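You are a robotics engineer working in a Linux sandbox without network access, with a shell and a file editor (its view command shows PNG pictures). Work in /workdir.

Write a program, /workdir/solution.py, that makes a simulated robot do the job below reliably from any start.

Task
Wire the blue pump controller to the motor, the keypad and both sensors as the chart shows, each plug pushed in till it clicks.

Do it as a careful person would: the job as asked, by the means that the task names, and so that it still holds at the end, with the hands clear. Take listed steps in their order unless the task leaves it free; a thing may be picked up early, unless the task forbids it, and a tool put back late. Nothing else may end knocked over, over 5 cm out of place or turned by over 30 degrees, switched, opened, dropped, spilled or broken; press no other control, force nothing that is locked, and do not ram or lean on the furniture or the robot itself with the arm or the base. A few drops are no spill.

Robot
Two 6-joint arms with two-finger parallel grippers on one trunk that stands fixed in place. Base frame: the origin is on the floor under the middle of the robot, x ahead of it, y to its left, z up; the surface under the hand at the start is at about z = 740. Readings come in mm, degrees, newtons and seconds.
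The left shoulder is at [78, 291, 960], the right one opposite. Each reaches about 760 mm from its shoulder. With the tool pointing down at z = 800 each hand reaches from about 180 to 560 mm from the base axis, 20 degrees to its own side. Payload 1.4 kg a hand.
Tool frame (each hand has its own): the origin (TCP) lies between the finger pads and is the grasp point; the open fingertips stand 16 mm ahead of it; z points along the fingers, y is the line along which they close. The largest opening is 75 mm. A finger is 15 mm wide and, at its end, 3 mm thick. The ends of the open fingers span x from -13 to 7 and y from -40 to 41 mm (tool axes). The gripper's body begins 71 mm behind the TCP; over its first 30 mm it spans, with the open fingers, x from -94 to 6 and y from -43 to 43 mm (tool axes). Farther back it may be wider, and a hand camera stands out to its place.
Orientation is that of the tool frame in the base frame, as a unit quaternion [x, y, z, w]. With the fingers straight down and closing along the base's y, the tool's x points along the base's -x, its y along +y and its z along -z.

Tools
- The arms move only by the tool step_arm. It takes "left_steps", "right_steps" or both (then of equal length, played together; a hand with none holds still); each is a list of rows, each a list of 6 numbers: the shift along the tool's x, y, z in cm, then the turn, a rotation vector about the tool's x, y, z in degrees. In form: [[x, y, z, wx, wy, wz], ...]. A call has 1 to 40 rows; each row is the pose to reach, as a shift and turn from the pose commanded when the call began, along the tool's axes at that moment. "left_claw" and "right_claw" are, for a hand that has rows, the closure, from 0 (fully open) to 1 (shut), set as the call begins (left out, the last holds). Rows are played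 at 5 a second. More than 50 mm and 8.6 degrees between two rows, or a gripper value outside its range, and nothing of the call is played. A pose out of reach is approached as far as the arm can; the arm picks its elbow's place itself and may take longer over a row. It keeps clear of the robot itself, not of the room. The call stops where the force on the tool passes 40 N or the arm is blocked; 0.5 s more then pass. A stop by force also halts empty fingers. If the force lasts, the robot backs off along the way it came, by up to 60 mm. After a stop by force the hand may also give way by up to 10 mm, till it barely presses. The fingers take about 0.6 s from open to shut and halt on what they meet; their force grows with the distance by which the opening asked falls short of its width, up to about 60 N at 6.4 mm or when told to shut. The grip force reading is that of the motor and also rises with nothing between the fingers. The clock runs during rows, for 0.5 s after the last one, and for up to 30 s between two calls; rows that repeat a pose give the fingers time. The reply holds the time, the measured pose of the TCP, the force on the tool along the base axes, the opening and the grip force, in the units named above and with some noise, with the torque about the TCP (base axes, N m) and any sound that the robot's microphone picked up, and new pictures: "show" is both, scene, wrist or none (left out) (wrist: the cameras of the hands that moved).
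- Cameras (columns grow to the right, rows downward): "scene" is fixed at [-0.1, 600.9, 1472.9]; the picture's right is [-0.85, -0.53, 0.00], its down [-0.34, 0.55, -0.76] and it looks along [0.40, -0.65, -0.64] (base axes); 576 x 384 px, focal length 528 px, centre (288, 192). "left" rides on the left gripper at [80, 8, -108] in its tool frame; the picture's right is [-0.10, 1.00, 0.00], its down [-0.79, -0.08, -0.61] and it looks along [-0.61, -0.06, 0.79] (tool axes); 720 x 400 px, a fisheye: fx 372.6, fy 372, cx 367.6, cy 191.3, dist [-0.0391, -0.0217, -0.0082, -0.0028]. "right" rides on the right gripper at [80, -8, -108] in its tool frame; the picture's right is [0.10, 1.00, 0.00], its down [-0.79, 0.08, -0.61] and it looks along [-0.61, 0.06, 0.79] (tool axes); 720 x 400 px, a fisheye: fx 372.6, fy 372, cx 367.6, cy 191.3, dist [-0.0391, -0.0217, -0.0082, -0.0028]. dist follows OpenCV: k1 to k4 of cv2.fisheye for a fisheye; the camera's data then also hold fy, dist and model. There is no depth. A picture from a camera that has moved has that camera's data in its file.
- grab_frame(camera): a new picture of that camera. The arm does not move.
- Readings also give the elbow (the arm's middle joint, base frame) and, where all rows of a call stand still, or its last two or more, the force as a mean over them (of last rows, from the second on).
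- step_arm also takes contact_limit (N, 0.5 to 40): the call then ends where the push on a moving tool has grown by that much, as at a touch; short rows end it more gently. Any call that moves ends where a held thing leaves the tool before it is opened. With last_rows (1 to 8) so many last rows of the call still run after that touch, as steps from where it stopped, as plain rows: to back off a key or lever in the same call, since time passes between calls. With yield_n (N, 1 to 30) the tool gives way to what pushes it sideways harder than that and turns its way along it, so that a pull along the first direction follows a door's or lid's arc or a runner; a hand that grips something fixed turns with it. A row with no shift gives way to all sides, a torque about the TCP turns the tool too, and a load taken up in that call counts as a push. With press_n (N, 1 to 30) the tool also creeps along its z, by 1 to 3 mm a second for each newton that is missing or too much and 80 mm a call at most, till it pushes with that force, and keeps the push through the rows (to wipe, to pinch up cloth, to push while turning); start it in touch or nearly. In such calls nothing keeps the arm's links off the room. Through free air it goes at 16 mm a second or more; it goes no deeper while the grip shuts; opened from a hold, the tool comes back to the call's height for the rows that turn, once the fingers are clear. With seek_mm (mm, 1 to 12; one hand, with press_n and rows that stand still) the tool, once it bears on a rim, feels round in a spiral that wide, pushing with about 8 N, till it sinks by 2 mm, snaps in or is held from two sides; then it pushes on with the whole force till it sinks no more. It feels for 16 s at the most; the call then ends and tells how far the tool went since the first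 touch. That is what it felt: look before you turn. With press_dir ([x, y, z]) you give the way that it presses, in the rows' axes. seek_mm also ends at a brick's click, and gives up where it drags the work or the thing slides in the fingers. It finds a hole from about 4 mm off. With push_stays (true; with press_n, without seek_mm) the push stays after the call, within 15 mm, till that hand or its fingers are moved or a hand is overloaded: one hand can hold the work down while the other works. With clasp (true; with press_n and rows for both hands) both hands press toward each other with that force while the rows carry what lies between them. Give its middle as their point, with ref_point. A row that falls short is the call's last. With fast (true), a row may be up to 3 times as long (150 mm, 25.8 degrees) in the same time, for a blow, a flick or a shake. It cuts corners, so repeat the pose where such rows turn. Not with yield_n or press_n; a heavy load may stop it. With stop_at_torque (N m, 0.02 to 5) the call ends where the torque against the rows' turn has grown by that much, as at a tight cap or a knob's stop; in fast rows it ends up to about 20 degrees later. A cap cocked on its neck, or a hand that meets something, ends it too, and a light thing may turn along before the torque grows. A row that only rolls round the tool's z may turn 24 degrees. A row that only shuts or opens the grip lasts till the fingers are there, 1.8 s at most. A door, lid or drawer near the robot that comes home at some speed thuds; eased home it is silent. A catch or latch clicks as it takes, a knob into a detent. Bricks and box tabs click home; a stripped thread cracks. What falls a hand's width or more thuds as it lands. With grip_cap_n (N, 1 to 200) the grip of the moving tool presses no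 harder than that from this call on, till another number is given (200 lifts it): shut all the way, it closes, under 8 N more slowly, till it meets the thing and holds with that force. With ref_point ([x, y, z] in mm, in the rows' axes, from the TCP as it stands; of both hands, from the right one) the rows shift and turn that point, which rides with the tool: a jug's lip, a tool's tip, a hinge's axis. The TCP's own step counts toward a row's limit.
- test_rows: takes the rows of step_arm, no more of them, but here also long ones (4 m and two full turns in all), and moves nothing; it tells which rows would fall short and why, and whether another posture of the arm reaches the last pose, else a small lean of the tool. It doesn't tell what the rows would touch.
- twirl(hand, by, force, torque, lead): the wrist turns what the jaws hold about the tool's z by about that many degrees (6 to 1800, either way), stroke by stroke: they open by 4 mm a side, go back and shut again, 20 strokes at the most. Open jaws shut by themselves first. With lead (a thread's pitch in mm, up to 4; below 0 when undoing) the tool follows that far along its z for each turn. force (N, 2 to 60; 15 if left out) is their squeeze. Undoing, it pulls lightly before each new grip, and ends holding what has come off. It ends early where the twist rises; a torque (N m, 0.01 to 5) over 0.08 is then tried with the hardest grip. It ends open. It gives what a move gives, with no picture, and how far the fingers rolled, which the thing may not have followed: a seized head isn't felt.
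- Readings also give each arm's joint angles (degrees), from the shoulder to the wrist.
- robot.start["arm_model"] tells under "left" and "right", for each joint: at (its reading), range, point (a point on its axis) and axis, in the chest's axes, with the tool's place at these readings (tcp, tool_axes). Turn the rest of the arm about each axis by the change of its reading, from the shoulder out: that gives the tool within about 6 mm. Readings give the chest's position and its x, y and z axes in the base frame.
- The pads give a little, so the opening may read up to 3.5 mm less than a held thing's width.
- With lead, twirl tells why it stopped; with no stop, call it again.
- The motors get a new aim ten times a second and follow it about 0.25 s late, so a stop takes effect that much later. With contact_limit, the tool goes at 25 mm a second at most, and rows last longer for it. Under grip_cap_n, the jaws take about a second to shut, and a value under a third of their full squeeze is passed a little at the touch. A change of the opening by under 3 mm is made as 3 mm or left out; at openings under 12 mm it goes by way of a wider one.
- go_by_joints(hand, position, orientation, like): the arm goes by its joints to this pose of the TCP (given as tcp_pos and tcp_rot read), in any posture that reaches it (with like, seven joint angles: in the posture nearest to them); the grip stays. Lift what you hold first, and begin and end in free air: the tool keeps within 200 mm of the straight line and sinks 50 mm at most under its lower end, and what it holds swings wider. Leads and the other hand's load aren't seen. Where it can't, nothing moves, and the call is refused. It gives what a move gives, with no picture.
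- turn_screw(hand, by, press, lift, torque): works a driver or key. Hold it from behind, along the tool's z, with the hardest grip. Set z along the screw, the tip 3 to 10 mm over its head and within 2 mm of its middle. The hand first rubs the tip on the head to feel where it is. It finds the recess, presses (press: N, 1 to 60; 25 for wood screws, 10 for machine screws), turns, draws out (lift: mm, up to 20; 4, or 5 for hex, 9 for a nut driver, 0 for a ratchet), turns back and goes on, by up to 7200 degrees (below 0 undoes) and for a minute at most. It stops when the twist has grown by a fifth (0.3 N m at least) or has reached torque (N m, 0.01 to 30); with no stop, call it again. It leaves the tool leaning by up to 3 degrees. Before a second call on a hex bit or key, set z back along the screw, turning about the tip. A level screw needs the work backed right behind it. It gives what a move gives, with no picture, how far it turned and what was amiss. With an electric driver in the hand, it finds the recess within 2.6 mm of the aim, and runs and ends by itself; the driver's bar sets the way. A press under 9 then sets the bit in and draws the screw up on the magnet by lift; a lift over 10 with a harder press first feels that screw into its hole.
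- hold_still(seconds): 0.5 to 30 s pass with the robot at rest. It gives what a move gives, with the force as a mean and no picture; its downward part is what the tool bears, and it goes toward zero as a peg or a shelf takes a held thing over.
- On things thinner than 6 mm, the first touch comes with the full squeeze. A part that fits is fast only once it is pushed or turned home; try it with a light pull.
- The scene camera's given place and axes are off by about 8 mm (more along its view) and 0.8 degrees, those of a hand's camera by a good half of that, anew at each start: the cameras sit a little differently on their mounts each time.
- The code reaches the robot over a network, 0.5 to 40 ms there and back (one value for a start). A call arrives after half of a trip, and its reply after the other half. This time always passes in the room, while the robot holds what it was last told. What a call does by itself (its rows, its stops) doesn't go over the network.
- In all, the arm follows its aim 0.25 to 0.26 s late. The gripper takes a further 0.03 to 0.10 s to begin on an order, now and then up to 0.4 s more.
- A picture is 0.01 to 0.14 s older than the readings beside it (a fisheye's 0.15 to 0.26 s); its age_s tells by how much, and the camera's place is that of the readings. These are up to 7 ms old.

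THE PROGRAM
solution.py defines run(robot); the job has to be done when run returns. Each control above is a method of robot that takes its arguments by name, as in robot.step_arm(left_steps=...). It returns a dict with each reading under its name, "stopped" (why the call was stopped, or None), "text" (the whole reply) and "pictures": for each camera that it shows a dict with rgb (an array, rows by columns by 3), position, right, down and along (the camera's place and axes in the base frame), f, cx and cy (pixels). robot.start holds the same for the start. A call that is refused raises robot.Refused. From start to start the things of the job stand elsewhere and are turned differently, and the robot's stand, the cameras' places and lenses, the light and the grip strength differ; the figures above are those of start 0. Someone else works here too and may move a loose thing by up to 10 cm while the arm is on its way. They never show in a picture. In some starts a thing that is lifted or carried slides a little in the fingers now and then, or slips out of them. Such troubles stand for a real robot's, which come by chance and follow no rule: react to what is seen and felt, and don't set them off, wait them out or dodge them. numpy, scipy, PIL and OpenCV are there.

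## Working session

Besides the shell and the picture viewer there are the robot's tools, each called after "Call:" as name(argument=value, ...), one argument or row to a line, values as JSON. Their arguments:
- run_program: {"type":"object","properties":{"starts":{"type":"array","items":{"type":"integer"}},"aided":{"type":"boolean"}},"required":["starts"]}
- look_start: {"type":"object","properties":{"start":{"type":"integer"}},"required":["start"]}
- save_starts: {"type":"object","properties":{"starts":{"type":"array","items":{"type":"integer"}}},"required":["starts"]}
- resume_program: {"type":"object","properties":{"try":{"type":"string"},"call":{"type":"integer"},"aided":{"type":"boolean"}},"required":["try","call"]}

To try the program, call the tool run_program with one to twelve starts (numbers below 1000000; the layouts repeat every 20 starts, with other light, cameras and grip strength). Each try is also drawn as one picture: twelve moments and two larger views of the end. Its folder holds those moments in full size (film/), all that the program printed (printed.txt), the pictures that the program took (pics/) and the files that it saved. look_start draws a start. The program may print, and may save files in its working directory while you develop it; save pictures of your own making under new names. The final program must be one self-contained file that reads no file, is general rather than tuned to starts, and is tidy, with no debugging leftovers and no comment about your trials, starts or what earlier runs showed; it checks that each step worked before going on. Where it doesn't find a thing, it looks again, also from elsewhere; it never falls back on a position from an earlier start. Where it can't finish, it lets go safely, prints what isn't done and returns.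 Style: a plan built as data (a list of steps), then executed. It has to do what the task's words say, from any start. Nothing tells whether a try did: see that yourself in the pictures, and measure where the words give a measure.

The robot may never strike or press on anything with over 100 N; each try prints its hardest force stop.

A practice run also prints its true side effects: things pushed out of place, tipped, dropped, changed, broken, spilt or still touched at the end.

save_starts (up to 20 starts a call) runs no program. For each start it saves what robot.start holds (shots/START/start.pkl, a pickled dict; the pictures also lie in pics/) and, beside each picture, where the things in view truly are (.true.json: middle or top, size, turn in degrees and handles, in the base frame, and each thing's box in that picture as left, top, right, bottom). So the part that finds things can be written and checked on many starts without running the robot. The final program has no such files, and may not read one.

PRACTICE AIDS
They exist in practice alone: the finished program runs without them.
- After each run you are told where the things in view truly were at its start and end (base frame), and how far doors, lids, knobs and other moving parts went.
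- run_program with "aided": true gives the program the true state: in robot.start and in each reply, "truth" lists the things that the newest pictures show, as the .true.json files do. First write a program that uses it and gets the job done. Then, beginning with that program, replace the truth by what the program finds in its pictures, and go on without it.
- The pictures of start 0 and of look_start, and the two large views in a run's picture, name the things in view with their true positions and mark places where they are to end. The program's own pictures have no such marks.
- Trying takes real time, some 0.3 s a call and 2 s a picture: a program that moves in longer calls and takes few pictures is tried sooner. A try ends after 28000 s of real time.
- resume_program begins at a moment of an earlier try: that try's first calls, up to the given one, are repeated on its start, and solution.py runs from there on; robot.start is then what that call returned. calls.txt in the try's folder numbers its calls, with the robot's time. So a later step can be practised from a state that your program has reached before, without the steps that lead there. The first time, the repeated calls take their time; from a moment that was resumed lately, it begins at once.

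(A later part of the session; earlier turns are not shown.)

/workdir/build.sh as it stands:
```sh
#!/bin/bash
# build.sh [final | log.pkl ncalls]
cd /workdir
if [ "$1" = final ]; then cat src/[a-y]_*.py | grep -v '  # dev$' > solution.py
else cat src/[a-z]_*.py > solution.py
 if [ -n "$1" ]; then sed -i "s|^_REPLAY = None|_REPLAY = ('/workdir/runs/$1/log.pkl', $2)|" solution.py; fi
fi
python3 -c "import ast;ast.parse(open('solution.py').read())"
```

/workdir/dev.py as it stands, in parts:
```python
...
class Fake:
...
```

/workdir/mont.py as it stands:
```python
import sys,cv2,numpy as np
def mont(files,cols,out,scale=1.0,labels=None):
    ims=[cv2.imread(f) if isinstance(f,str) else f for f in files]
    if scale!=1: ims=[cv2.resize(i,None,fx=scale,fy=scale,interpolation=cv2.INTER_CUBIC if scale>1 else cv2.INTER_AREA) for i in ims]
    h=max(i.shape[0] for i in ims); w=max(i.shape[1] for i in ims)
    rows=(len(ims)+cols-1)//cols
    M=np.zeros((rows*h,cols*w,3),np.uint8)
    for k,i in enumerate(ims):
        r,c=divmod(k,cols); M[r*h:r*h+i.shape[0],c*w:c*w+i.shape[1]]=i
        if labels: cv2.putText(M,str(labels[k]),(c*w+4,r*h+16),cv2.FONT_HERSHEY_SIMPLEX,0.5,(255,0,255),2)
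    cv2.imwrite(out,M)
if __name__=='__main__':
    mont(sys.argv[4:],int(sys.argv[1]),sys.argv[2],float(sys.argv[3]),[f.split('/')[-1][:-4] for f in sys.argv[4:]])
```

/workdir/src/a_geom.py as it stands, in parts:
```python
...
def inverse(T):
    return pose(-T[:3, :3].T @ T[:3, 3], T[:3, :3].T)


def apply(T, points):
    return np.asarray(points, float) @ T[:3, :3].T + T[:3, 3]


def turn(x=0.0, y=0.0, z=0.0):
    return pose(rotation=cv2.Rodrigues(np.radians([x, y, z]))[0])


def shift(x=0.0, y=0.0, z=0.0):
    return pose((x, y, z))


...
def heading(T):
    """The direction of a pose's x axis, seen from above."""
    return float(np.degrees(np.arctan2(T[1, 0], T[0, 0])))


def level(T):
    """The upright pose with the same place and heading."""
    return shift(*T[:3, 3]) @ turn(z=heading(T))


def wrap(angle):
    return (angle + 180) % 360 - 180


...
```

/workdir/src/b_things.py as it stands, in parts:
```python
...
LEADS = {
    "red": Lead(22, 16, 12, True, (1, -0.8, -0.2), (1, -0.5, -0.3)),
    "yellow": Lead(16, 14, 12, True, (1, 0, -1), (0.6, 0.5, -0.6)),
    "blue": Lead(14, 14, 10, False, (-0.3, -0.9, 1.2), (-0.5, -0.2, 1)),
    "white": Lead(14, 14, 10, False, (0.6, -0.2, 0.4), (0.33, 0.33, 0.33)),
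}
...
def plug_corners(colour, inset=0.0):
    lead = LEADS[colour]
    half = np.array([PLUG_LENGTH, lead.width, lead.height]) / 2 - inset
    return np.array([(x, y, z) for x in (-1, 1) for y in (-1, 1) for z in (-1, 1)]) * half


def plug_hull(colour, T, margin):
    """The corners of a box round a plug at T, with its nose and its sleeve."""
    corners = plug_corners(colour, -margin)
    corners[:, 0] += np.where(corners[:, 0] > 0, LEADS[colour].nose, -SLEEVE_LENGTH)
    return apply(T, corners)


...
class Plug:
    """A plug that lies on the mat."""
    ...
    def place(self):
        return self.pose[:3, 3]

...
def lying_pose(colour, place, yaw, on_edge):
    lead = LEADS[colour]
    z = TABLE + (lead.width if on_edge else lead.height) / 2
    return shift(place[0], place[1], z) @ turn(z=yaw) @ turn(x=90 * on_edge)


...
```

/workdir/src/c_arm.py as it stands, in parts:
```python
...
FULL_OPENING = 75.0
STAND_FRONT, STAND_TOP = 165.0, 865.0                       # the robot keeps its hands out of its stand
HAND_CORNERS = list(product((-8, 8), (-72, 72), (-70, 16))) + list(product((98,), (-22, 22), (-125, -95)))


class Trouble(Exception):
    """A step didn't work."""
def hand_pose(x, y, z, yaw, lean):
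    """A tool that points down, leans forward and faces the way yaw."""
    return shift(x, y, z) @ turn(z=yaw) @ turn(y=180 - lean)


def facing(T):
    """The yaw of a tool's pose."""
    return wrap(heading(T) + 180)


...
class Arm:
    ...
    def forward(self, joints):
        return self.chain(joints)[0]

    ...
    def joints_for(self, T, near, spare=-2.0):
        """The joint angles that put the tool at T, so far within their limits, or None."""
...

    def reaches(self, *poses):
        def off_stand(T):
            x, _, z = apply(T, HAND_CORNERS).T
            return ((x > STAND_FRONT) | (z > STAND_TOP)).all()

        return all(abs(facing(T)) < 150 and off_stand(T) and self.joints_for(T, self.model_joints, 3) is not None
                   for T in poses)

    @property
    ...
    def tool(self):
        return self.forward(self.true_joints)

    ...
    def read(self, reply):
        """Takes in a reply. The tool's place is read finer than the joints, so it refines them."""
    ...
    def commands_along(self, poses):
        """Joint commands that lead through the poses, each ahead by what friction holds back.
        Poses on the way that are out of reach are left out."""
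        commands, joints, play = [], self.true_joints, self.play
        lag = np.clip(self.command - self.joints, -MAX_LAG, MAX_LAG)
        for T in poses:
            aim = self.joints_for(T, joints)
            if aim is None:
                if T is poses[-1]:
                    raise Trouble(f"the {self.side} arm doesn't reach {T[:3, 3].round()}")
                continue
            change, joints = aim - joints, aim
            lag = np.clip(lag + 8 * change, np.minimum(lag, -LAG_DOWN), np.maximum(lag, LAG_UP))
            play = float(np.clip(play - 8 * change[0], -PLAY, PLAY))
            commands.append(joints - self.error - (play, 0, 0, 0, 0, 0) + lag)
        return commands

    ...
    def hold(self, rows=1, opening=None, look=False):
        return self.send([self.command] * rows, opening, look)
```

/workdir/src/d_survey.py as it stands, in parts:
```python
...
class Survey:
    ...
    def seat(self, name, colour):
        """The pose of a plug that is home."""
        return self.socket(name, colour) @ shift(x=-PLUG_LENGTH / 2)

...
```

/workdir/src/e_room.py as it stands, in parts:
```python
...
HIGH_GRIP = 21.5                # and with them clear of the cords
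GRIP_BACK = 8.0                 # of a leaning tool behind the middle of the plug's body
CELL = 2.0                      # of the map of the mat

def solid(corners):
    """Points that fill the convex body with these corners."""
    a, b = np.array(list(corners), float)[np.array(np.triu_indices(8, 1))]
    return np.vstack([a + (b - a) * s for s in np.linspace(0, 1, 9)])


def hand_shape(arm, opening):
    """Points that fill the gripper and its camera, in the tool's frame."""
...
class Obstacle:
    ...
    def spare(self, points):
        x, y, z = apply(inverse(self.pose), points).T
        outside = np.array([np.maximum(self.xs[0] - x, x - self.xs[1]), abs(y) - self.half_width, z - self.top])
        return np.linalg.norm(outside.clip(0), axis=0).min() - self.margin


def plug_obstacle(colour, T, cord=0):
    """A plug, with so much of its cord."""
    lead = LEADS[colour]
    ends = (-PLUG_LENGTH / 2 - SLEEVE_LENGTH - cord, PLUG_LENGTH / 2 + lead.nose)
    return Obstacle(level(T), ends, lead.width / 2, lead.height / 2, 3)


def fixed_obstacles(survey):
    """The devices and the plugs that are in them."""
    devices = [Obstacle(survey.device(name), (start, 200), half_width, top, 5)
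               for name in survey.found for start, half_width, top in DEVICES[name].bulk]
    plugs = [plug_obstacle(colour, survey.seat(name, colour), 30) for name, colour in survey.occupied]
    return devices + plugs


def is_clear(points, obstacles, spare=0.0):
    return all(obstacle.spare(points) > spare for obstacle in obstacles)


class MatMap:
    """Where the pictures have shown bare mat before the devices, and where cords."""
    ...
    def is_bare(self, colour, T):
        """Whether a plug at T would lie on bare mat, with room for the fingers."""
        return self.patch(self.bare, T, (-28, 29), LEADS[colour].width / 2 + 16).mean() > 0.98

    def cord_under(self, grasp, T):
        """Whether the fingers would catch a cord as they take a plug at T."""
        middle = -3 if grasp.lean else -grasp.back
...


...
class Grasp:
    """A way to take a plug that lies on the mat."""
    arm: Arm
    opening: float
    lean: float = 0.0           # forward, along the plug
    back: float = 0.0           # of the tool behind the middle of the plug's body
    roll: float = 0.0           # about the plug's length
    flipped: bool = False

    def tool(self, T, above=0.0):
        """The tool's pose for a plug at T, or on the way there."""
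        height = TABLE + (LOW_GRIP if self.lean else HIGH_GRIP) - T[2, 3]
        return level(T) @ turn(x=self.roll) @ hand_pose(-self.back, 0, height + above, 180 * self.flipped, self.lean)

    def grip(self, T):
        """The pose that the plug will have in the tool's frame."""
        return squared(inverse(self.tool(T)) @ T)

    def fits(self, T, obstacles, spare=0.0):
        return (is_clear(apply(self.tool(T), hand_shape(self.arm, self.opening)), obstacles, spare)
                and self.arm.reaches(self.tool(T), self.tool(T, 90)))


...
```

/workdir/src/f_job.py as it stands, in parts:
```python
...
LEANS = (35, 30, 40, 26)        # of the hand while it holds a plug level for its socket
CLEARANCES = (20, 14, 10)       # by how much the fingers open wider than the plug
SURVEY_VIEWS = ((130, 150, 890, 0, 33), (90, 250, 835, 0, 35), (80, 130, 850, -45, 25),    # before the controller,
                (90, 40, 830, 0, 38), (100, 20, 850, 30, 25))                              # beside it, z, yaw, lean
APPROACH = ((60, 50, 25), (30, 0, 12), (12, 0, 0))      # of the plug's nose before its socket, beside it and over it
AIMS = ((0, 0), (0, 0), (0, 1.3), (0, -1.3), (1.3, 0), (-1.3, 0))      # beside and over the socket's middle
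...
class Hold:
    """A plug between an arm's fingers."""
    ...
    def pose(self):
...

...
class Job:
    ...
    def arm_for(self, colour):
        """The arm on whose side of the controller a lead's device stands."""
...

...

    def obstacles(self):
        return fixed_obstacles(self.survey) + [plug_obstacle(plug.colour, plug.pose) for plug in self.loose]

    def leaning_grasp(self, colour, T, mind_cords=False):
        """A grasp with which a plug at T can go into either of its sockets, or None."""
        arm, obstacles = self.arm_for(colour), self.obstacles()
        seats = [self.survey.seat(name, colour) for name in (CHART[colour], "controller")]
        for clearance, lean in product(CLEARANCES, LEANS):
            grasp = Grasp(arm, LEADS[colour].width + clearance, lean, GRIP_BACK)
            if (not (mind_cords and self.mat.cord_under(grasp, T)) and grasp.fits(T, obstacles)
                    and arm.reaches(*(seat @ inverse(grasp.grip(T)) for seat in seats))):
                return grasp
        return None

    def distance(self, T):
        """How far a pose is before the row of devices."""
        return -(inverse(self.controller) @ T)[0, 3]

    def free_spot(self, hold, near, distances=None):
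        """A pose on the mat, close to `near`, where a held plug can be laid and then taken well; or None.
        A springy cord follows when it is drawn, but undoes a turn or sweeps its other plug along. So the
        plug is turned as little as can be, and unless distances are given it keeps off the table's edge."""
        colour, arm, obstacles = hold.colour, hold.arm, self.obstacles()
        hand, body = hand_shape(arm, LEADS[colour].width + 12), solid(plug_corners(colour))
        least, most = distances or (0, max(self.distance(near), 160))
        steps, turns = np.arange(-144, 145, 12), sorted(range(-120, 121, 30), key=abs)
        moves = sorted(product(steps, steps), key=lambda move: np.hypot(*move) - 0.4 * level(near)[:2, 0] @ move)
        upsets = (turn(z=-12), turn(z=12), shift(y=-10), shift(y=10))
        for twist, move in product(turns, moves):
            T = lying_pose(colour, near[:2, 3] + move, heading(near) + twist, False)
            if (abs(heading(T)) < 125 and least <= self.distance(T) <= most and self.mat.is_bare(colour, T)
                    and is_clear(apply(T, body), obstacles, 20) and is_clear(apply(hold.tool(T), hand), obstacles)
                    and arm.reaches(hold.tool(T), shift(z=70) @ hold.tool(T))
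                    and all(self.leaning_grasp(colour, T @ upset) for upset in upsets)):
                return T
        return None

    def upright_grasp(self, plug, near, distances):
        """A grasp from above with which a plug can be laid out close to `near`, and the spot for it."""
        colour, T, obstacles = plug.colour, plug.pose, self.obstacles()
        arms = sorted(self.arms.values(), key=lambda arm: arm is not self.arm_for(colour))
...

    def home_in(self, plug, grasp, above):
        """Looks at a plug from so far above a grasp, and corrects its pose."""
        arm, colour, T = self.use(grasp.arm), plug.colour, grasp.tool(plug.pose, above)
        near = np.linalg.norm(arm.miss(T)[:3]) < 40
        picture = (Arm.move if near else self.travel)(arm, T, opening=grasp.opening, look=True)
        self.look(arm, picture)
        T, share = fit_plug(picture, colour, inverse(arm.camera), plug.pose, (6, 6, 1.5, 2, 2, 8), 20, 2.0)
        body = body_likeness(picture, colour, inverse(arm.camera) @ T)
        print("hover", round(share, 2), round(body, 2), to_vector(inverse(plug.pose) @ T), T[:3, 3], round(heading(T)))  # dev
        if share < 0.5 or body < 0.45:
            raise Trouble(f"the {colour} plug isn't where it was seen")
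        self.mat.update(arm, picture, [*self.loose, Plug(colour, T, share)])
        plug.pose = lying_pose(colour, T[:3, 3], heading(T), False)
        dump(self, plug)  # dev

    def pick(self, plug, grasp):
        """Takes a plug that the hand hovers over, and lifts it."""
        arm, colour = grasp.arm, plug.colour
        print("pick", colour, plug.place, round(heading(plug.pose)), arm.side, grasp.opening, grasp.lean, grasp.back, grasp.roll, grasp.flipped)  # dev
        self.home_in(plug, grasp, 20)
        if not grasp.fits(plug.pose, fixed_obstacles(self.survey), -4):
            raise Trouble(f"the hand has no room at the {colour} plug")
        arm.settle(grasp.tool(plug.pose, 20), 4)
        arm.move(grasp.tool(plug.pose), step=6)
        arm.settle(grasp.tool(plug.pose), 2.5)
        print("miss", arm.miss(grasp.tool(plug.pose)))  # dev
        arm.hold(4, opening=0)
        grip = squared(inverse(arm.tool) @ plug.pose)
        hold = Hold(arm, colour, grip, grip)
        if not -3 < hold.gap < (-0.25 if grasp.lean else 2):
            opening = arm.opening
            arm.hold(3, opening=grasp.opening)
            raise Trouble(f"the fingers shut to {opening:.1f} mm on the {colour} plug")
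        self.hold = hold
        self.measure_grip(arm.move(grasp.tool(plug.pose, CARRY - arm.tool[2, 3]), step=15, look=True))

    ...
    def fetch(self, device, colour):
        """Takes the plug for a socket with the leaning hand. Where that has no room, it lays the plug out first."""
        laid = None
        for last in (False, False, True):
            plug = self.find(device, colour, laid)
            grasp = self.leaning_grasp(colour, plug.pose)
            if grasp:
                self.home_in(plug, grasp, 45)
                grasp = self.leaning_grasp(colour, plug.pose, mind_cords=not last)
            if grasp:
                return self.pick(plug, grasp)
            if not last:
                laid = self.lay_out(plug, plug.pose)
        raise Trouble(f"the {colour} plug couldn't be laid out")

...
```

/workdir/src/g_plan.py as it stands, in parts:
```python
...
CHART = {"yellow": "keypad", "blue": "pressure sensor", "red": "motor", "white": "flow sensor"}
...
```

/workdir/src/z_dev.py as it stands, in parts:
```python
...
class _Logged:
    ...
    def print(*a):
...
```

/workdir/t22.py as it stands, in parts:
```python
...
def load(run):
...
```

```bash
cd /workdir && cat > t29.py <<'EOF'
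from dev import *
def layout(s):
    T={}
    for f in glob.glob(f'/workdir/shots/{s}/pics/*.true.json'):
        for t in json.load(open(f))['things']: T[(t['name'],tuple(t['centre']))]=t
    return list(T.values())
if __name__=='__main__':
  for s in range(20):
    L=layout(s)
    if s==0: print([ (t['name'],t['centre'],t.get('size')) for t in L if 'plug' not in t['name'] and 'lead' not in t['name']])
    c=[t for t in L if 'controller' in t['name']]
    print(s,[(t['centre'],t['size']) for t in c][:1],{k:[(int(t['centre'][0]),int(t['centre'][1]),int(wrap(t['yaw']+90))) for t in L if t['name']==k+' plug'] for k in LEADS})
EOF
python3 t29.py
```

```text
[]
0 [] {'red': [(323, 103, -93), (367, 101, -93)], 'yellow': [(422, 184, -80), (465, 192, -80)], 'blue': [(421, 66, 81), (465, 59, 80)], 'white': [(421, -78, 96), (465, -74, 95)]}
1 [] {'red': [(309, 200, -57), (346, 224, -57)], 'yellow': [(436, 94, -119), (474, 72, -119)], 'blue': [(398, -50, 83), (442, -56, 83)], 'white': [(293, 45, 92), (337, 47, 92)]}
2 [] {'red': [(333, 185, -107), (375, 172, -107)], 'yellow': [(428, 135, -98), (471, 129, -98)], 'blue': [(439, 32, 88), (483, 31, 88)], 'white': [(311, 87, 102), (354, 97, 102)]}
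3 [] {'red': [(240, -69, -73), (282, -56, -73)], 'yellow': [(406, 165, -120), (445, 143, -120)], 'blue': [(417, -4, 94), (461, 0, 94)], 'white': [(252, -144, 66), (292, -162, 66)]}
4 [] {'red': [(257, 105, -114), (297, 89, -111)], 'yellow': [(338, 4, -83), (381, 9, -84)], 'blue': [(388, -172, 112), (428, -156, 112)], 'white': [(276, -104, 111), (317, -89, 111)]}
5 [] {'red': [(310, 112, -91), (351, 119, -91)], 'yellow': [(423, 94, -65), (463, 111, -63)], 'blue': [(409, -76, 80), (452, -83, 80)], 'white': [(311, 3, 79), (355, -6, 79)]}
6 [] {'red': [(278, 230, -115), (317, 212, -115)], 'yellow': [(356, 52, -116), (395, 33, -116)], 'blue': [(399, -124, 123), (436, -100, 123)], 'white': [(259, -111, 88), (303, -113, 87)]}
7 [] {'red': [(381, -102, -52), (415, -75, -52)], 'yellow': [(360, 80, -72), (402, 94, -72)], 'blue': [(404, -258, 93), (448, -256, 93)], 'white': [(369, -177, 82), (413, -183, 82)]}
8 [] {'red': [(298, -18, -116), (335, -34, -111)], 'yellow': [(412, -51, -69), (454, -34, -71)], 'blue': [(376, -152, 56), (413, -175, 59)], 'white': [(260, -152, 110), (293, -138, 113)]}
9 [] {'red': [(299, 156, -76), (342, 167, -76)], 'yellow': [(421, 146, -97), (465, 141, -97)], 'blue': [(397, 45, 71), (438, 30, 71)], 'white': [(300, 21, 52), (334, -7, 52)]}
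10 [] {'red': [(239, 43, -87), (283, 45, -87)], 'yellow': [(387, 50, -96), (431, 46, -96)], 'blue': [(380, -115, 89), (424, -116, 89)], 'white': [(258, -90, 79), (301, -98, 79)]}
11 [] {'red': [(297, 81, -73), (339, 94, -73)], 'yellow': [(415, -19, -113), (456, -36, -113)], 'blue': [(417, -114, 78), (460, -123, 78)], 'white': [(316, -85, 80), (360, -93, 80)]}
12 [] {'red': [(277, 251, -75), (319, 263, -75)], 'yellow': [(401, 55, -97), (445, 50, -97)], 'blue': [(392, -106, 76), (434, -118, 75)], 'white': [(284, -15, 98), (328, -8, 98)]}
13 [] {'red': [(266, 26, -108), (308, 12, -108)], 'yellow': [(391, -76, -71), (432, -61, -71)], 'blue': [(413, -265, 89), (457, -266, 89)], 'white': [(296, -139, 77), (339, -150, 77)]}
14 [] {'red': [(292, 168, -65), (332, 187, -65)], 'yellow': [(418, 161, -111), (459, 146, -111)], 'blue': [(442, 47, 85), (486, 43, 85)], 'white': [(291, 94, 72), (333, 81, 72)]}
15 [] {'red': [(252, 105, -94), (296, 102, -94)], 'yellow': [(376, 88, -82), (420, 94, -82)], 'blue': [(360, 15, 84), (404, 10, 84)], 'white': [(320, -57, 70), (362, -70, 68)]}
16 [] {'red': [(284, 147, -85), (328, 152, -85)], 'yellow': [(386, 42, -62), (425, 63, -62)], 'blue': [(366, -48, 80), (406, -72, 82)], 'white': [(263, -71, 109), (304, -56, 105)]}
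17 [] {'red': [(290, -1, -92), (334, -3, -92)], 'yellow': [(440, 46, -110), (482, 31, -110)], 'blue': [(383, -71, 88), (427, -73, 88)], 'white': [(274, -186, 89), (318, -186, 89)]}
18 [] {'red': [(285, 58, -96), (329, 54, -96)], 'yellow': [(402, 198, -88), (446, 199, -88)], 'blue': [(409, 80, 85), (453, 76, 85)], 'white': [(326, -126, 90), (371, -126, 90)]}
19 [] {'red': [(316, -87, -66), (357, -70, -66)], 'yellow': [(404, -49, -91), (448, -50, -91)], 'blue': [(376, -284, 88), (420, -285, 88)], 'white': [(327, -202, 87), (371, -205, 87)]}
```

```bash
cd /workdir && cut -c1-420 runs/016_start3/out.txt | grep -v -E 'look|CAM' | head -20; cut -c1-420 runs/017_start14/out.txt | grep -v -E 'look|CAM' | head
```

```text
[0] STEP x
[7] {'keypad': array([503.07, 147.47,   1.05]), 'controller': array([506.32, -42.28,   0.97]), 'pressure sensor': array([ 509.69, -232.21,    1.05]), 'motor': array([500.91, 267.09,   1.14])} [-1.15 -0.07 -0.24 -1.93  0.03  0.54]
[7] STEP x
[11] STEP x
[18] {'pressure sensor': array([ 495.03, -243.73,   -0.41]), 'motor': array([499.24, 255.43,  -0.27]), 'keypad': array([498.29, 135.68,  -0.49]), 'controller': array([496.72, -54.15,  -0.5 ]), 'flow sensor': array([ 494.04, -363.09,   -0.31])} [-0.85 -0.   -0.19 -0.65 -1.36 -2.23]
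[18] STEP x
[22] All four leads are plugged in.
[0] STEP x
[0] Couldn't x: the right arm doesn't reach [ 270.  -31. 1013.]
[0] Couldn't x: the right arm doesn't reach [ 270.  -31. 1013.]
[0] Couldn't x: the right arm doesn't reach [ 270.  -31. 1013.]
[0] Couldn't x: the right arm doesn't reach [ 270.  -31. 1013.]
[0] STEP x
[0] Couldn't x: the right arm doesn't reach [ 270.  -31. 1013.]
[0] Couldn't x: the right arm doesn't reach [ 270.  -31. 1013.]
[0] Couldn't x: the right arm doesn't reach [ 270.  -31. 1013.]
[0] Couldn't x: the right arm doesn't reach [ 270.  -31. 1013.]
```

```bash
cd /workdir && python3 - <<'EOF'
import glob,re
for s in range(20):
    o=[]
    for r in sorted(glob.glob(f'runs/0[12]*_start{s}/out.txt')):
        c=re.findall(r"'controller': array\(\[(.*?)\]\)",open(r).read())
        if c: o.append([round(float(v)) for v in c[-1].split(',')])
    print(s,o[-3:])
EOF
cat runs/004_start4/out.txt | head -5 | cut -c1-300
```

```text
0 [[540, 40, -1], [540, 41, -1], [540, 41, -1]]
1 [[539, 40, -1], [539, 40, -1]]
2 [[548, 74, -3]]
3 [[497, -54, 0], [497, -55, -1]]
4 []
5 [[547, -8, -1]]
6 [[490, 44, -1]]
7 [[488, -47, 1]]
8 [[490, -92, 1], [491, -91, 1]]
9 [[541, 71, -3]]
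10 [[495, -59, -1]]
11 [[533, -67, -2]]
12 [[484, 56, 1], [484, 56, 1]]
13 [[481, -99, 0], [480, -99, 0], [480, -98, 0]]
14 []
15 [[490, 8, 1], [490, 8, 1]]
16 [[482, 59, 1]]
17 [[540, -97, 1]]
18 [[492, 41, -1]]
19 [[487, -132, -4], [487, -131, -4]]cat: runs/004_start4/out.txt: No such file or directory
```

```bash
cd /workdir && cp -r src old/v2 && python3 - <<'EOF'
import re
def sub(f,a,b):
    s=open(f).read(); assert s.count(a)==1,(f,a,s.count(a)); open(f,'w').write(s.replace(a,b))
f='src/c_arm.py'
sub(f,'''STAND_FRONT, STAND_TOP = 165.0, 865.0                       # the robot keeps its hands out of its stand
HAND_CORNERS = list(product((-8, 8), (-72, 72), (-70, 16))) + list(product((98,), (-22, 22), (-125, -95)))
''','''STAND_FRONT, STAND_TOP = 169.0, 856.0                       # the robot keeps its hands out of its stand
''')
sub(f,'''def facing(T):''','''def hand_corners(opening):
    """The outermost points of the fingers and the camera, in the tool's frame."""
    fingers = [(x, s * (opening / 2 + y), z) for x, y, z in ((7, 4, 16), (7, 30, -62), (-89, 30, -55)) for s in (-1, 1)]
    return fingers + list(product((98,), (-22, 22), (-125, -95)))


def facing(T):''')
sub(f,'''    def reaches(self, *poses):
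        def off_stand(T):
            x, _, z = apply(T, HAND_CORNERS).T
            return ((x > STAND_FRONT) | (z > STAND_TOP)).all()

        return all(abs(facing(T)) < 150 and off_stand(T) and self.joints_for(T, self.model_joints, 3) is not None
                   for T in poses)
''','''    def reaches(self, *poses, opening=FULL_OPENING, elbow=0.0):
        """Whether the tool gets to all the poses, clear of the stand and with the elbow bent so far."""
        for T in poses:
            joints = self.joints_for(T, self.model_joints, 3) if abs(facing(T)) < 150 else None
            if joints is None or joints[2] - self.error[2] < elbow:
                return False
            x, _, z = apply(self.forward(joints - self.error), hand_corners(opening)).T
            if ((x < STAND_FRONT) & (z < STAND_TOP)).any():
                return False
        return True
''')
sub(f,'''            aim = self.joints_for(T, joints)
            if aim is None:
''','''            aim = self.joints_for(T, joints)
            if aim is None:
                aim = self.joints_for(T, self.model_joints)
            if aim is None:
''')
f='src/e_room.py'
sub(f,'''    roll: float = 0.0           # about the plug's length
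    flipped: bool = False
''','''    roll: float = 0.0           # about the plug's length
    skew: float = 0.0           # about the vertical
''')
sub(f,'''        return level(T) @ turn(x=self.roll) @ hand_pose(-self.back, 0, height + above, 180 * self.flipped, self.lean)
''','''        height += self.opening * np.radians(abs(self.roll)) / 4
        return level(T) @ turn(x=self.roll) @ hand_pose(-self.back, 0, height + above, self.skew, self.lean)
''')
sub(f,'''    def fits(self, T, obstacles, spare=0.0):
        return (is_clear(apply(self.tool(T), hand_shape(self.arm, self.opening)), obstacles, spare)
                and self.arm.reaches(self.tool(T), self.tool(T, 90)))
''','''    def has_room(self, T, obstacles, spare=0.0):
        return is_clear(apply(self.tool(T), hand_shape(self.arm, self.opening)), obstacles, spare)

    def fits(self, T, obstacles):
        return (self.has_room(T, obstacles)
                and self.arm.reaches(self.tool(T), self.tool(T, 70), opening=self.opening, elbow=EASY_ELBOW))
''')
sub(f,'''CELL = 2.0 ''','''EASY_ELBOW = 36.0               # a straighter arm doesn't keep to its command closely enough for a grasp
CELL = 2.0 ''')
EOF
cat > t30.py <<'EOF'
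from t29 import *
CTRL={0:(540,50),1:(540,50),2:(540,100),3:(490,-50),4:(490,-50),5:(540,0),6:(490,50),7:(490,-50),8:(490,-100),9:(540,100),10:(490,-50),11:(540,-50),12:(490,50),13:(490,-100),14:(540,100),15:(490,0),16:(490,50),17:(540,-100),18:(490,50),19:(490,-100)}
def make(s):
    job=Job(Fake(pickle.load(open(f'/workdir/shots/{s}/start.pkl','rb'))))
    x,y=CTRL[s]
    for n,dy in (('controller',0),('motor',310),('keypad',190),('pressure sensor',-190),('flow sensor',-310)):
        job.survey.state[job.survey.parts[n]]=x,y+dy,0; job.survey.found.add(n)
    P=[Plug(t['name'].split()[0],lying_pose(t['name'].split()[0],t['centre'],t['yaw']+90,False),2) for t in layout(s) if t['name'].endswith(' plug')]
    for p in P: p.pose=p.pose@shift(x=-(LEADS[p.colour].nose-10)/2)
    return job,P
if __name__=='__main__':
  for s in range(20):
    job,P=make(s)
    for c in ('white','red','blue','yellow'):
        p=max([p for p in P if p.colour==c],key=lambda p:p.place[0]); job.loose=[q for q in P if q is not p]; obs=job.obstacles(); arm=job.arm_for(c)
        d=job.distance(p.pose)
        def m(roll,skew,lean=35,cl=14):
            g=Grasp(arm,LEADS[c].width+cl+22*np.tan(np.radians(abs(skew))),lean,8,roll*arm.sign,skew*arm.sign); T=g.tool(p.pose)
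            pts=apply(T,hand_shape(arm,g.opening)); j=arm.joints_for(T,arm.model_joints,-30)
            ok=arm.reaches(T,g.tool(p.pose,70),opening=g.opening)
            return f"{min(o.spare(pts) for o in obs):5.1f}/{j[2] if j is not None else 0:3.0f}{' ' if ok else '!'}"
        if d<62 or float(m(0,0).split('/')[0])<1 or '!' in m(0,0): print(f'{s:2d} {c:6s} d={d:3.0f} h={heading(p.pose):4.0f}',*[m(r,k) for r,k in((0,0),(8,0),(15,0),(0,12),(0,22),(8,12),(15,12),(15,22))])
        job.survey.occupied.add((CHART[c],c))
EOF
python3 t30.py
```

```text
 0 yellow d= 75 h= -80  -0.2/105    5.9/114    6.7/122    8.8/111    6.9/115    6.3/120    3.8/128    1.7/131 
 1 yellow d= 66 h=-119  -5.0/ 65   -5.0/ 80   -5.0/ 91   -5.0/ 75    3.6/ 83   -5.0/ 89   -5.0/ 99    1.8/105 
 2 blue   d= 57 h=  88   9.9/ 72   11.7/ 84    8.4/ 92   10.2/ 79    8.4/ 83    8.3/ 90    4.8/ 97    3.4/100 
 3 blue   d= 29 h=  94  -5.0/ 82   -5.0/ 93   -5.0/102   -5.0/ 89   -5.0/ 94   -5.0/ 99    1.0/107    0.9/111 
 3 yellow d= 44 h=-120  -5.0/ 82   -5.0/ 94   -5.0/103   -5.0/ 91   -5.0/ 97   -5.0/101   -5.0/110   -2.1/116 
 4 blue   d= 62 h= 112  -5.0/ 95   -2.0/106    3.9/114    4.7/102    8.1/108    6.3/113    4.4/121    2.9/126 
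 6 blue   d= 54 h= 123  -5.0/ 81   -5.0/ 93   -5.0/102   -5.0/ 89   -5.0/ 96   -5.0/101   -5.0/109   -5.0/115 
 7 blue   d= 42 h=  93  -0.7/ 99    8.9/110    8.4/118   -4.0/106   -5.0/112    6.3/116    4.9/125    3.4/130 
 8 yellow d= 36 h= -71  -5.0/ 91    4.8/ 97    8.4/102   -5.0/ 94   -5.0/ 96    3.9/100    4.7/105    3.2/106 
10 yellow d= 59 h= -96   3.2/ 97   10.2/107    7.0/116    9.2/104    7.3/108    6.7/113    4.0/121    2.1/124 
11 yellow d= 84 h=-113  -5.0/ 60   -5.0/ 76   -4.5/ 88    9.4/ 71    7.5/ 78    6.9/ 85    4.0/ 95    2.3/100 
12 blue   d= 56 h=  75  -3.0/114   -3.0/122   -0.2/129   10.3/119    8.5/122    7.8/126    4.5/132    3.3/135 
12 yellow d= 45 h= -97  -5.0/ 92   -3.3/103    3.6/112   -5.0/ 99   -4.6/104    4.7/109    4.0/117    2.2/121 
13 blue   d= 33 h=  89  -5.0/ 98   -5.0/109   -3.0/118   -5.0/106   -5.0/111   -3.0/116   -3.0/124   -3.0/129 
13 yellow d= 58 h= -71  11.8/ 92    9.8/ 97    6.7/101    8.7/ 95    6.8/ 96    6.2/100    3.8/104    1.6/104 
14 blue   d= 54 h=  85   8.2/ 71   11.8/ 82    8.5/ 90    7.6/ 77    6.2/ 81    8.5/ 87    4.9/ 95    3.4/ 97 
14 yellow d= 81 h=-111  -5.0/ 84   -5.0/ 96   -1.8/106    8.7/ 92    6.9/ 99    6.2/104    3.8/112    1.6/118 
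17 yellow d= 58 h=-110  -5.0/ 64   -5.0/ 80   -5.0/ 91   -3.2/ 75   -3.0/ 82   -3.0/ 89   -3.0/ 99   -3.0/104 
18 blue   d= 37 h=  85  -5.0/ 75    1.7/ 85    8.5/ 92   -5.0/ 81   -5.0/ 84    3.4/ 89    4.9/ 96    3.4/ 98 
18 yellow d= 44 h= -88  -4.8/105   -3.0/116   -3.0/124   -5.0/112   -5.0/117   -3.0/122   -3.0/130    1.9/134 
19 blue   d= 70 h=  88  -2.0/109   -1.1/119   -0.8/127    0.8/116    8.9/121    6.1/125    4.8/133    3.4/138 
19 yellow d= 42 h= -91  -5.0/ 79    0.9/ 90    6.9/ 98   -4.8/ 86   -5.0/ 89    6.2/ 95    3.9/102    1.9/105 
```

```bash
cd /workdir && python3 - <<'EOF'
import re
def sub(f,a,b):
    s=open(f).read(); assert s.count(a)==1,(f,a,s.count(a)); open(f,'w').write(s.replace(a,b))
f='src/f_job.py'
s=open(f).read()
a=s.index('    def obstacles(self):'); b=s.index('    def home_in(')
s=s[:a]+'''    def obstacles(self):
        return fixed_obstacles(self.survey) + [plug_obstacle(plug.colour, plug.pose) for plug in self.loose]

    def leaning_grasps(self, colour, T, obstacles, spare=0.0, plain=False):
        """The grasps with which a plug at T can go into either of its sockets, the best first."""
        arm = self.arm_for(colour)
        seats = [self.survey.seat(name, colour) for name in (CHART[colour], "controller")]
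        for clearance, lean, roll, skew in LEANING_GRASPS:
            opening = LEADS[colour].width + clearance + PAD_LENGTH * np.radians(abs(skew))
            grasp = Grasp(arm, opening, lean, GRIP_BACK, roll, skew)
            if (not (plain and (roll or skew)) and grasp.fits(T, obstacles, spare)
                    and arm.reaches(*(seat @ inverse(grasp.grip(T)) for seat in seats))):
                yield grasp

    def distance(self, T):
        """How far a pose is before the row of devices."""
        return -(inverse(self.controller) @ T)[0, 3]

    def free_spot(self, hold, near, distances=None):
        """A pose on the mat, close to `near`, where a held plug can be laid and then taken well; or None.
        A springy cord undoes a turn, so the plug is turned as little as can be. It takes the lead's other
        plug along when it is drawn lengthwise, but only in part when it is moved sideways."""
        colour, arm, way = hold.colour, hold.arm, level(near)[:2, 0]
        opening = LEADS[colour].width + 12
        hand, body = hand_shape(arm, opening), solid(plug_corners(colour))
        others = [plug_obstacle(plug.colour, plug.pose) for plug in self.loose if plug.colour != colour]
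        others += fixed_obstacles(self.survey)
        least, most = distances or (0, max(self.distance(near), 160))
        steps, turns = np.arange(-144, 145, 12), sorted(range(-120, 121, 30), key=abs)
        moves = sorted(np.array(list(product(steps, steps))), key=lambda move: np.hypot(*move) - 0.4 * way @ move)
        for twist, plain, move in product(turns, (True, False), moves):
            T = lying_pose(colour, near[:2, 3] + move, heading(near) + twist, False)
            if abs(heading(T)) > 125 or not least <= self.distance(T) <= most or not self.mat.is_bare(colour, T):
                continue
            drawn = way * (way @ move)
            obstacles = others + [plug_obstacle(colour, shift(*drawn + share * (move - drawn)) @ plug.pose)
                                  for plug in self.loose if plug.colour == colour for share in (0, 0.5)]
            if (is_clear(apply(T, body), obstacles, 12) and is_clear(apply(hold.tool(T), hand), obstacles)
                    and arm.reaches(hold.tool(T), shift(z=60) @ hold.tool(T), opening=opening, elbow=EASY_ELBOW)
                    and any(self.leaning_grasps(colour, T, obstacles, 3, plain))):
                return T
        return None

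    def upright_grasp(self, plug, near, distances):
        """A grasp from above with which a plug can be laid out close to `near`, and the spot for it."""
        colour, T, obstacles = plug.colour, plug.pose, self.obstacles()
        arms = sorted(self.arms.values(), key=lambda arm: arm is not self.arm_for(colour))
        for roll, arm, skew in product((0, 12, -12, 22, -22), arms, (0, 180)):
            grasps = [Grasp(arm, LEADS[colour].width + clearance, 0, back, roll, skew)
                      for clearance, back in product(CLEARANCES, (0, 8, -8))]
            grasps.sort(key=lambda grasp: self.mat.cord_under(grasp, T))
            grasp = next((grasp for grasp in grasps if grasp.fits(T, obstacles)), None)
            if grasp:
                spot = self.free_spot(Hold(arm, colour, grasp.grip(T), grasp.grip(T)), near, distances)
                if spot is not None:
                    return grasp, spot
        raise Trouble(f"no hand has room at the {colour} plug")

'''+s[b:]
open(f,'w').write(s)
sub(f,'''CLEARANCES = (20, 14, 10)       # by how much the fingers open wider than the plug
''','''CLEARANCES = (20, 14, 10)       # by how much the fingers open wider than the plug
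LEANING_GRASPS = sorted(product(CLEARANCES, LEANS, (0, 8, -8, 15, -15), (0, 12, -12, 22, -22)),     # with roll and skew
                        key=lambda way: -way[0] / 3 + LEANS.index(way[1]) / 2 + abs(way[2]) / 3 + abs(way[3]) / 5)
''')
sub(f,'''grasp.roll, grasp.flipped)  # dev''','''grasp.roll, grasp.skew)  # dev''')
sub(f,'''        if not grasp.fits(plug.pose, fixed_obstacles(self.survey), -4):''','''        if not grasp.has_room(plug.pose, fixed_obstacles(self.survey), -4):''')
sub(f,'''            grasp = self.leaning_grasp(colour, plug.pose)
            if grasp:
                self.home_in(plug, grasp, 45)
                grasp = self.leaning_grasp(colour, plug.pose, mind_cords=not last)
            if grasp:
                return self.pick(plug, grasp)
            if not last:
''','''            grasp = next(self.leaning_grasps(colour, plug.pose, self.obstacles()), None)
            if grasp:
                self.home_in(plug, grasp, 45)
                for grasp in self.leaning_grasps(colour, plug.pose, self.obstacles()):
                    if last or not self.mat.cord_under(grasp, plug.pose):
                        return self.pick(plug, grasp)
            if not last:
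''')
f='src/e_room.py'
sub(f,'''    def fits(self, T, obstacles):
        return (self.has_room(T, obstacles)''','''    def fits(self, T, obstacles, spare=0.0):
        return (self.has_room(T, obstacles, spare)''')
sub(f,'''GRIP_BACK = 8.0 ''','''PAD_LENGTH = 22.0               # along which a leaning finger meets the plug
GRIP_BACK = 8.0 ''')
EOF
cat > t31.py <<'EOF'
from t30 import *
def fakemat(job,P):
    m=MatMap(job.controller); m.bare[:]=1; m.bare[:,:30]=0
    for p in P:
        c=apply(inverse(m.frame),plug_hull(p.colour,p.pose,3))[:,:2]/CELL; cv2.fillConvexPoly(m.bare,cv2.convexHull(c.round().astype(np.int32)),0)
        c=(apply(inverse(m.frame)@p.pose,[(-26,0,0),(-150 if p.colour in('blue','yellow') else -210,0,0)])[:,:2]/CELL).round().astype(int)
        cv2.line(m.bare,tuple(c[0]),tuple(c[1]),0,2)
    return m
for s in range(20):
    job,P=make(s)
    for c in ('white','red','blue','yellow'):
        p=max([p for p in P if p.colour==c],key=lambda p:p.place[0]); job.loose=[q for q in P if q is not p]; obs=job.obstacles(); job.mat=fakemat(job,P)
        t=time.time(); g=next(job.leaning_grasps(c,p.pose,obs),None)
        h=f'{s:2d} {c:6s} d={job.distance(p.pose):3.0f} h={heading(p.pose):4.0f}'
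        if g is None:
            try:
                g,spot=job.upright_grasp(p,p.pose,None); print(h,'STAGE',g.arm.side,round(g.opening),g.back,g.roll,g.skew,(inverse(p.pose)@spot)[:2,3],round(job.distance(spot)),round(heading(spot)),round(time.time()-t,1))
            except Trouble as e: print(h,e,time.time()-t)
        elif g.roll or g.skew or g.opening<LEADS[c].width+20 or g.lean!=35: print(h,round(g.opening-LEADS[c].width),g.lean,g.roll,g.skew)
        job.survey.occupied.add((CHART[c],c)); P=[q for q in P if q.colour!=c]
EOF
python3 t31.py
```

```text
 0 yellow d= 75 h= -80 20 30 0 0
 1 yellow d= 66 h=-119 28 35 0 22
 3 blue   d= 29 h=  94 19 35 -15 -12
 3 yellow d= 44 h=-120 28 30 15 22
 4 blue   d= 62 h= 112 25 35 0 -12
 5 red    d=189 h= -91 20 26 0 0
 6 blue   d= 54 h= 123 STAGE right 34 0 0 0 [ 33.72 -36.21] 42 123 1.0
 7 blue   d= 42 h=  93 20 35 -8 0
 8 red    d=155 h=-111 14 35 0 0
 8 yellow d= 36 h= -71 20 35 8 0
11 yellow d= 84 h=-113 25 35 0 12
12 blue   d= 56 h=  75 20 26 0 0
12 yellow d= 45 h= -97 20 35 15 0
13 blue   d= 33 h=  89 20 26 -15 0
14 yellow d= 81 h=-111 25 35 0 12
17 yellow d= 58 h=-110 25 30 8 12
18 blue   d= 37 h=  85 14 35 -8 0
18 yellow d= 44 h= -88 20 30 8 0
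19 blue   d= 70 h=  88 20 26 0 0
19 yellow d= 42 h= -91 14 35 8 0
```

```bash
cd /workdir && python3 - <<'EOF'
def sub(f,a,b):
    s=open(f).read(); assert s.count(a)==1,(f,a,s.count(a)); open(f,'w').write(s.replace(a,b))
f='src/f_job.py'
sub(f,"least, most = distances or (0, max(self.distance(near), 160))","least, most = distances or (70, max(self.distance(near), 160))")
EOF
python3 t31.py | grep -E 'STAGE|room'; ./build.sh
```

```text
 6 blue   d= 54 h= 123 STAGE right 34 0 0 0 [59.86  4.05] 90 123 0.6
```

Call:
run_program(
  starts=[3,13,19,6],
  aided=true,
)

```text
start 3: the program ran to its end; ended at 591 s after 222 calls; force stops 0; side effects: none; picture: runs/022_start3/film.png
truly, at the start (base frame, mm): red lead middle [222.0, 62.0, 742.0]; red plug middle [240.0, -69.0, 748.0], turned -163.0 degrees; red plug middle [282.0, -56.0, 748.0], turned -163.0 degrees; yellow lead middle [459.0, 254.0, 743.0]; yellow plug middle [406.0, 165.0, 747.0], turned 150.0 degrees; yellow plug middle [445.0, 143.0, 747.0], turned 150.0 degrees; blue lead middle [447.0, -107.0, 743.0]; blue plug middle [417.0, -4.0, 747.0], turned 4.0 degrees; blue plug middle [461.0, 0.0, 747.0], turned 4.0 degrees; white lead middle [219.0, -272.0, 742.0]; white plug middle [252.0, -144.0, 747.0], turned -24.0 degrees; white plug middle [292.0, -162.0, 747.0], turned -24.0 degrees
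truly, at the end (base frame, mm): red lead middle [370.0, 117.0, 762.0]; red plug middle [475.0, -26.0, 785.0], turned -90.0 degrees; red plug middle [475.0, 260.0, 785.0], turned -89.0 degrees; yellow lead middle [364.0, 143.0, 752.0]; yellow plug middle [459.0, 127.0, 747.0], turned -99.0 degrees; yellow plug middle [476.0, 140.0, 785.0], turned -90.0 degrees; blue lead middle [374.0, -182.0, 763.0]; blue plug middle [474.0, -122.0, 785.0], turned -90.0 degrees; blue plug middle [474.0, -240.0, 785.0], turned -90.0 degrees; white lead middle [370.0, -217.0, 763.0]; white plug middle [474.0, -74.0, 785.0], turned -90.0 degrees; white plug middle [474.0, -360.0, 785.0], turned -90.0 degrees
[140] Couldn't plug the yellow lead into the controller: no hand has room at the yellow plug
[142] Couldn't plug the yellow lead into the controller: no hand has room at the yellow plug
[146] Couldn't plug the yellow lead into the controller: no hand has room at the yellow plug
[148] Couldn't plug the yellow lead into the controller: no hand has room at the yellow plug
[150] Couldn't plug the yellow lead into the controller: no hand has room at the yellow plug
[203] Couldn't see that the yellow plug is home in the controller: no hand has room at the yellow plug
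[207] Couldn't see that the yellow plug is home in the controller: no hand has room at the yellow plug
[211] Couldn't see that the yellow plug is home in the controller: no hand has room at the yellow plug
[215] Couldn't see that the yellow plug is home in the controller: no hand has room at the yellow plug
[219] Couldn't see that the yellow plug is home in the controller: no hand has room at the yellow plug
[222] Not done: plug the yellow lead into the controller; see that the yellow plug is home in the controller

start 13: the program ran to its end; ended at 594 s after 225 calls; force stops 1, the hardest at 40 N; side effects: none; picture: runs/022_start13/film.png
truly, at the start (base frame, mm): red lead middle [327.0, 144.0, 742.0]; red plug middle [266.0, 26.0, 748.0], turned 162.0 degrees; red plug middle [308.0, 12.0, 748.0], turned 162.0 degrees; yellow lead middle [376.0, 32.0, 743.0]; yellow plug middle [391.0, -76.0, 747.0], turned -161.0 degrees; yellow plug middle [432.0, -61.0, 747.0], turned -161.0 degrees; blue lead middle [432.0, -370.0, 743.0]; blue plug middle [413.0, -265.0, 747.0], turned -1.0 degrees; blue plug middle [457.0, -266.0, 747.0], turned -1.0 degrees; white lead middle [287.0, -271.0, 742.0]; white plug middle [296.0, -139.0, 747.0], turned -13.0 degrees; white plug middle [339.0, -150.0, 747.0], turned -13.0 degrees
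truly, at the end (base frame, mm): red lead middle [369.0, 67.0, 762.0]; red plug middle [475.0, -76.0, 784.0], turned -90.0 degrees; red plug middle [475.0, 210.0, 784.0], turned -90.0 degrees; yellow lead middle [374.0, 31.0, 762.0]; yellow plug middle [475.0, -28.0, 785.0], turned -90.0 degrees; yellow plug middle [475.0, 90.0, 784.0], turned -90.0 degrees; blue lead middle [374.0, -231.0, 762.0]; blue plug middle [474.0, -172.0, 785.0], turned -90.0 degrees; blue plug middle [473.0, -290.0, 784.0], turned -90.0 degrees; white lead middle [370.0, -267.0, 762.0]; white plug middle [474.0, -124.0, 785.0], turned -90.0 degrees; white plug middle [473.0, -410.0, 784.0], turned -90.0 degrees
[82] Couldn't plug the blue lead into the pressure sensor: the right arm stopped short: stopped in row 1 (right hand): the force on the tool passed its limit at 40 N (the readings are from after the stop); the commanded pose is now the measured one
[225] All four leads are plugged in.

start 19: the program ran to its end; ended at 590 s after 223 calls; force stops 0; side effects: none; picture: runs/022_start19/film.png
truly, at the start (base frame, mm): red lead middle [283.0, 41.0, 742.0]; red plug middle [316.0, -87.0, 748.0], turned -156.0 degrees; red plug middle [357.0, -70.0, 748.0], turned -156.0 degrees; yellow lead middle [428.0, 57.0, 743.0]; yellow plug middle [404.0, -49.0, 747.0], turned 179.0 degrees; yellow plug middle [448.0, -50.0, 747.0], turned 179.0 degrees; blue lead middle [394.0, -389.0, 743.0]; blue plug middle [376.0, -284.0, 747.0], turned -2.0 degrees; blue plug middle [420.0, -285.0, 747.0], turned -2.0 degrees; white lead middle [342.0, -333.0, 742.0]; white plug middle [327.0, -202.0, 747.0], turned -3.0 degrees; white plug middle [371.0, -205.0, 747.0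], turned -3.0 degrees
truly, at the end (base frame, mm): red lead middle [369.0, 67.0, 762.0]; red plug middle [475.0, -76.0, 784.0], turned -90.0 degrees; red plug middle [475.0, 210.0, 785.0], turned -90.0 degrees; yellow lead middle [374.0, 32.0, 763.0]; yellow plug middle [475.0, -28.0, 785.0], turned -90.0 degrees; yellow plug middle [475.0, 90.0, 785.0], turned -90.0 degrees; blue lead middle [374.0, -231.0, 763.0]; blue plug middle [474.0, -172.0, 785.0], turned -90.0 degrees; blue plug middle [473.0, -290.0, 784.0], turned -90.0 degrees; white lead middle [370.0, -267.0, 763.0]; white plug middle [474.0, -124.0, 785.0], turned -90.0 degrees; white plug middle [474.0, -410.0, 785.0], turned -90.0 degrees
[223] All four leads are plugged in.

start 6: the program ran to its end; ended at 615 s after 230 calls; force stops 0; side effects: none; picture: runs/022_start6/film.png
truly, at the start (base frame, mm): red lead middle [354.0, 340.0, 742.0]; red plug middle [278.0, 230.0, 748.0], turned 155.0 degrees; red plug middle [317.0, 212.0, 748.0], turned 155.0 degrees; yellow lead middle [421.0, 139.0, 743.0]; yellow plug middle [356.0, 52.0, 747.0], turned 154.0 degrees; yellow plug middle [395.0, 33.0, 747.0], turned 154.0 degrees; blue lead middle [455.0, -208.0, 743.0]; blue plug middle [399.0, -124.0, 747.0], turned 33.0 degrees; blue plug middle [436.0, -100.0, 747.0], turned 33.0 degrees; white lead middle [275.0, -242.0, 742.0]; white plug middle [259.0, -111.0, 747.0], turned -2.0 degrees; white plug middle [303.0, -113.0, 747.0], turned -3.0 degrees
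truly, at the end (base frame, mm): red lead middle [369.0, 217.0, 762.0]; red plug middle [475.0, 74.0, 784.0], turned -90.0 degrees; red plug middle [475.0, 360.0, 784.0], turned -90.0 degrees; yellow lead middle [374.0, 183.0, 764.0]; yellow plug middle [475.0, 122.0, 785.0], turned -90.0 degrees; yellow plug middle [476.0, 240.0, 785.0], turned -90.0 degrees; blue lead middle [375.0, -71.0, 762.0]; blue plug middle [474.0, -22.0, 784.0], turned -90.0 degrees; blue plug middle [474.0, -140.0, 785.0], turned -90.0 degrees; white lead middle [370.0, -117.0, 762.0]; white plug middle [474.0, 26.0, 785.0], turned -90.0 degrees; white plug middle [473.0, -260.0, 784.0], turned -90.0 degrees
[196] Couldn't plug the white lead into the controller: the white plug isn't seen between the fingers
[230] All four leads are plugged in.
```

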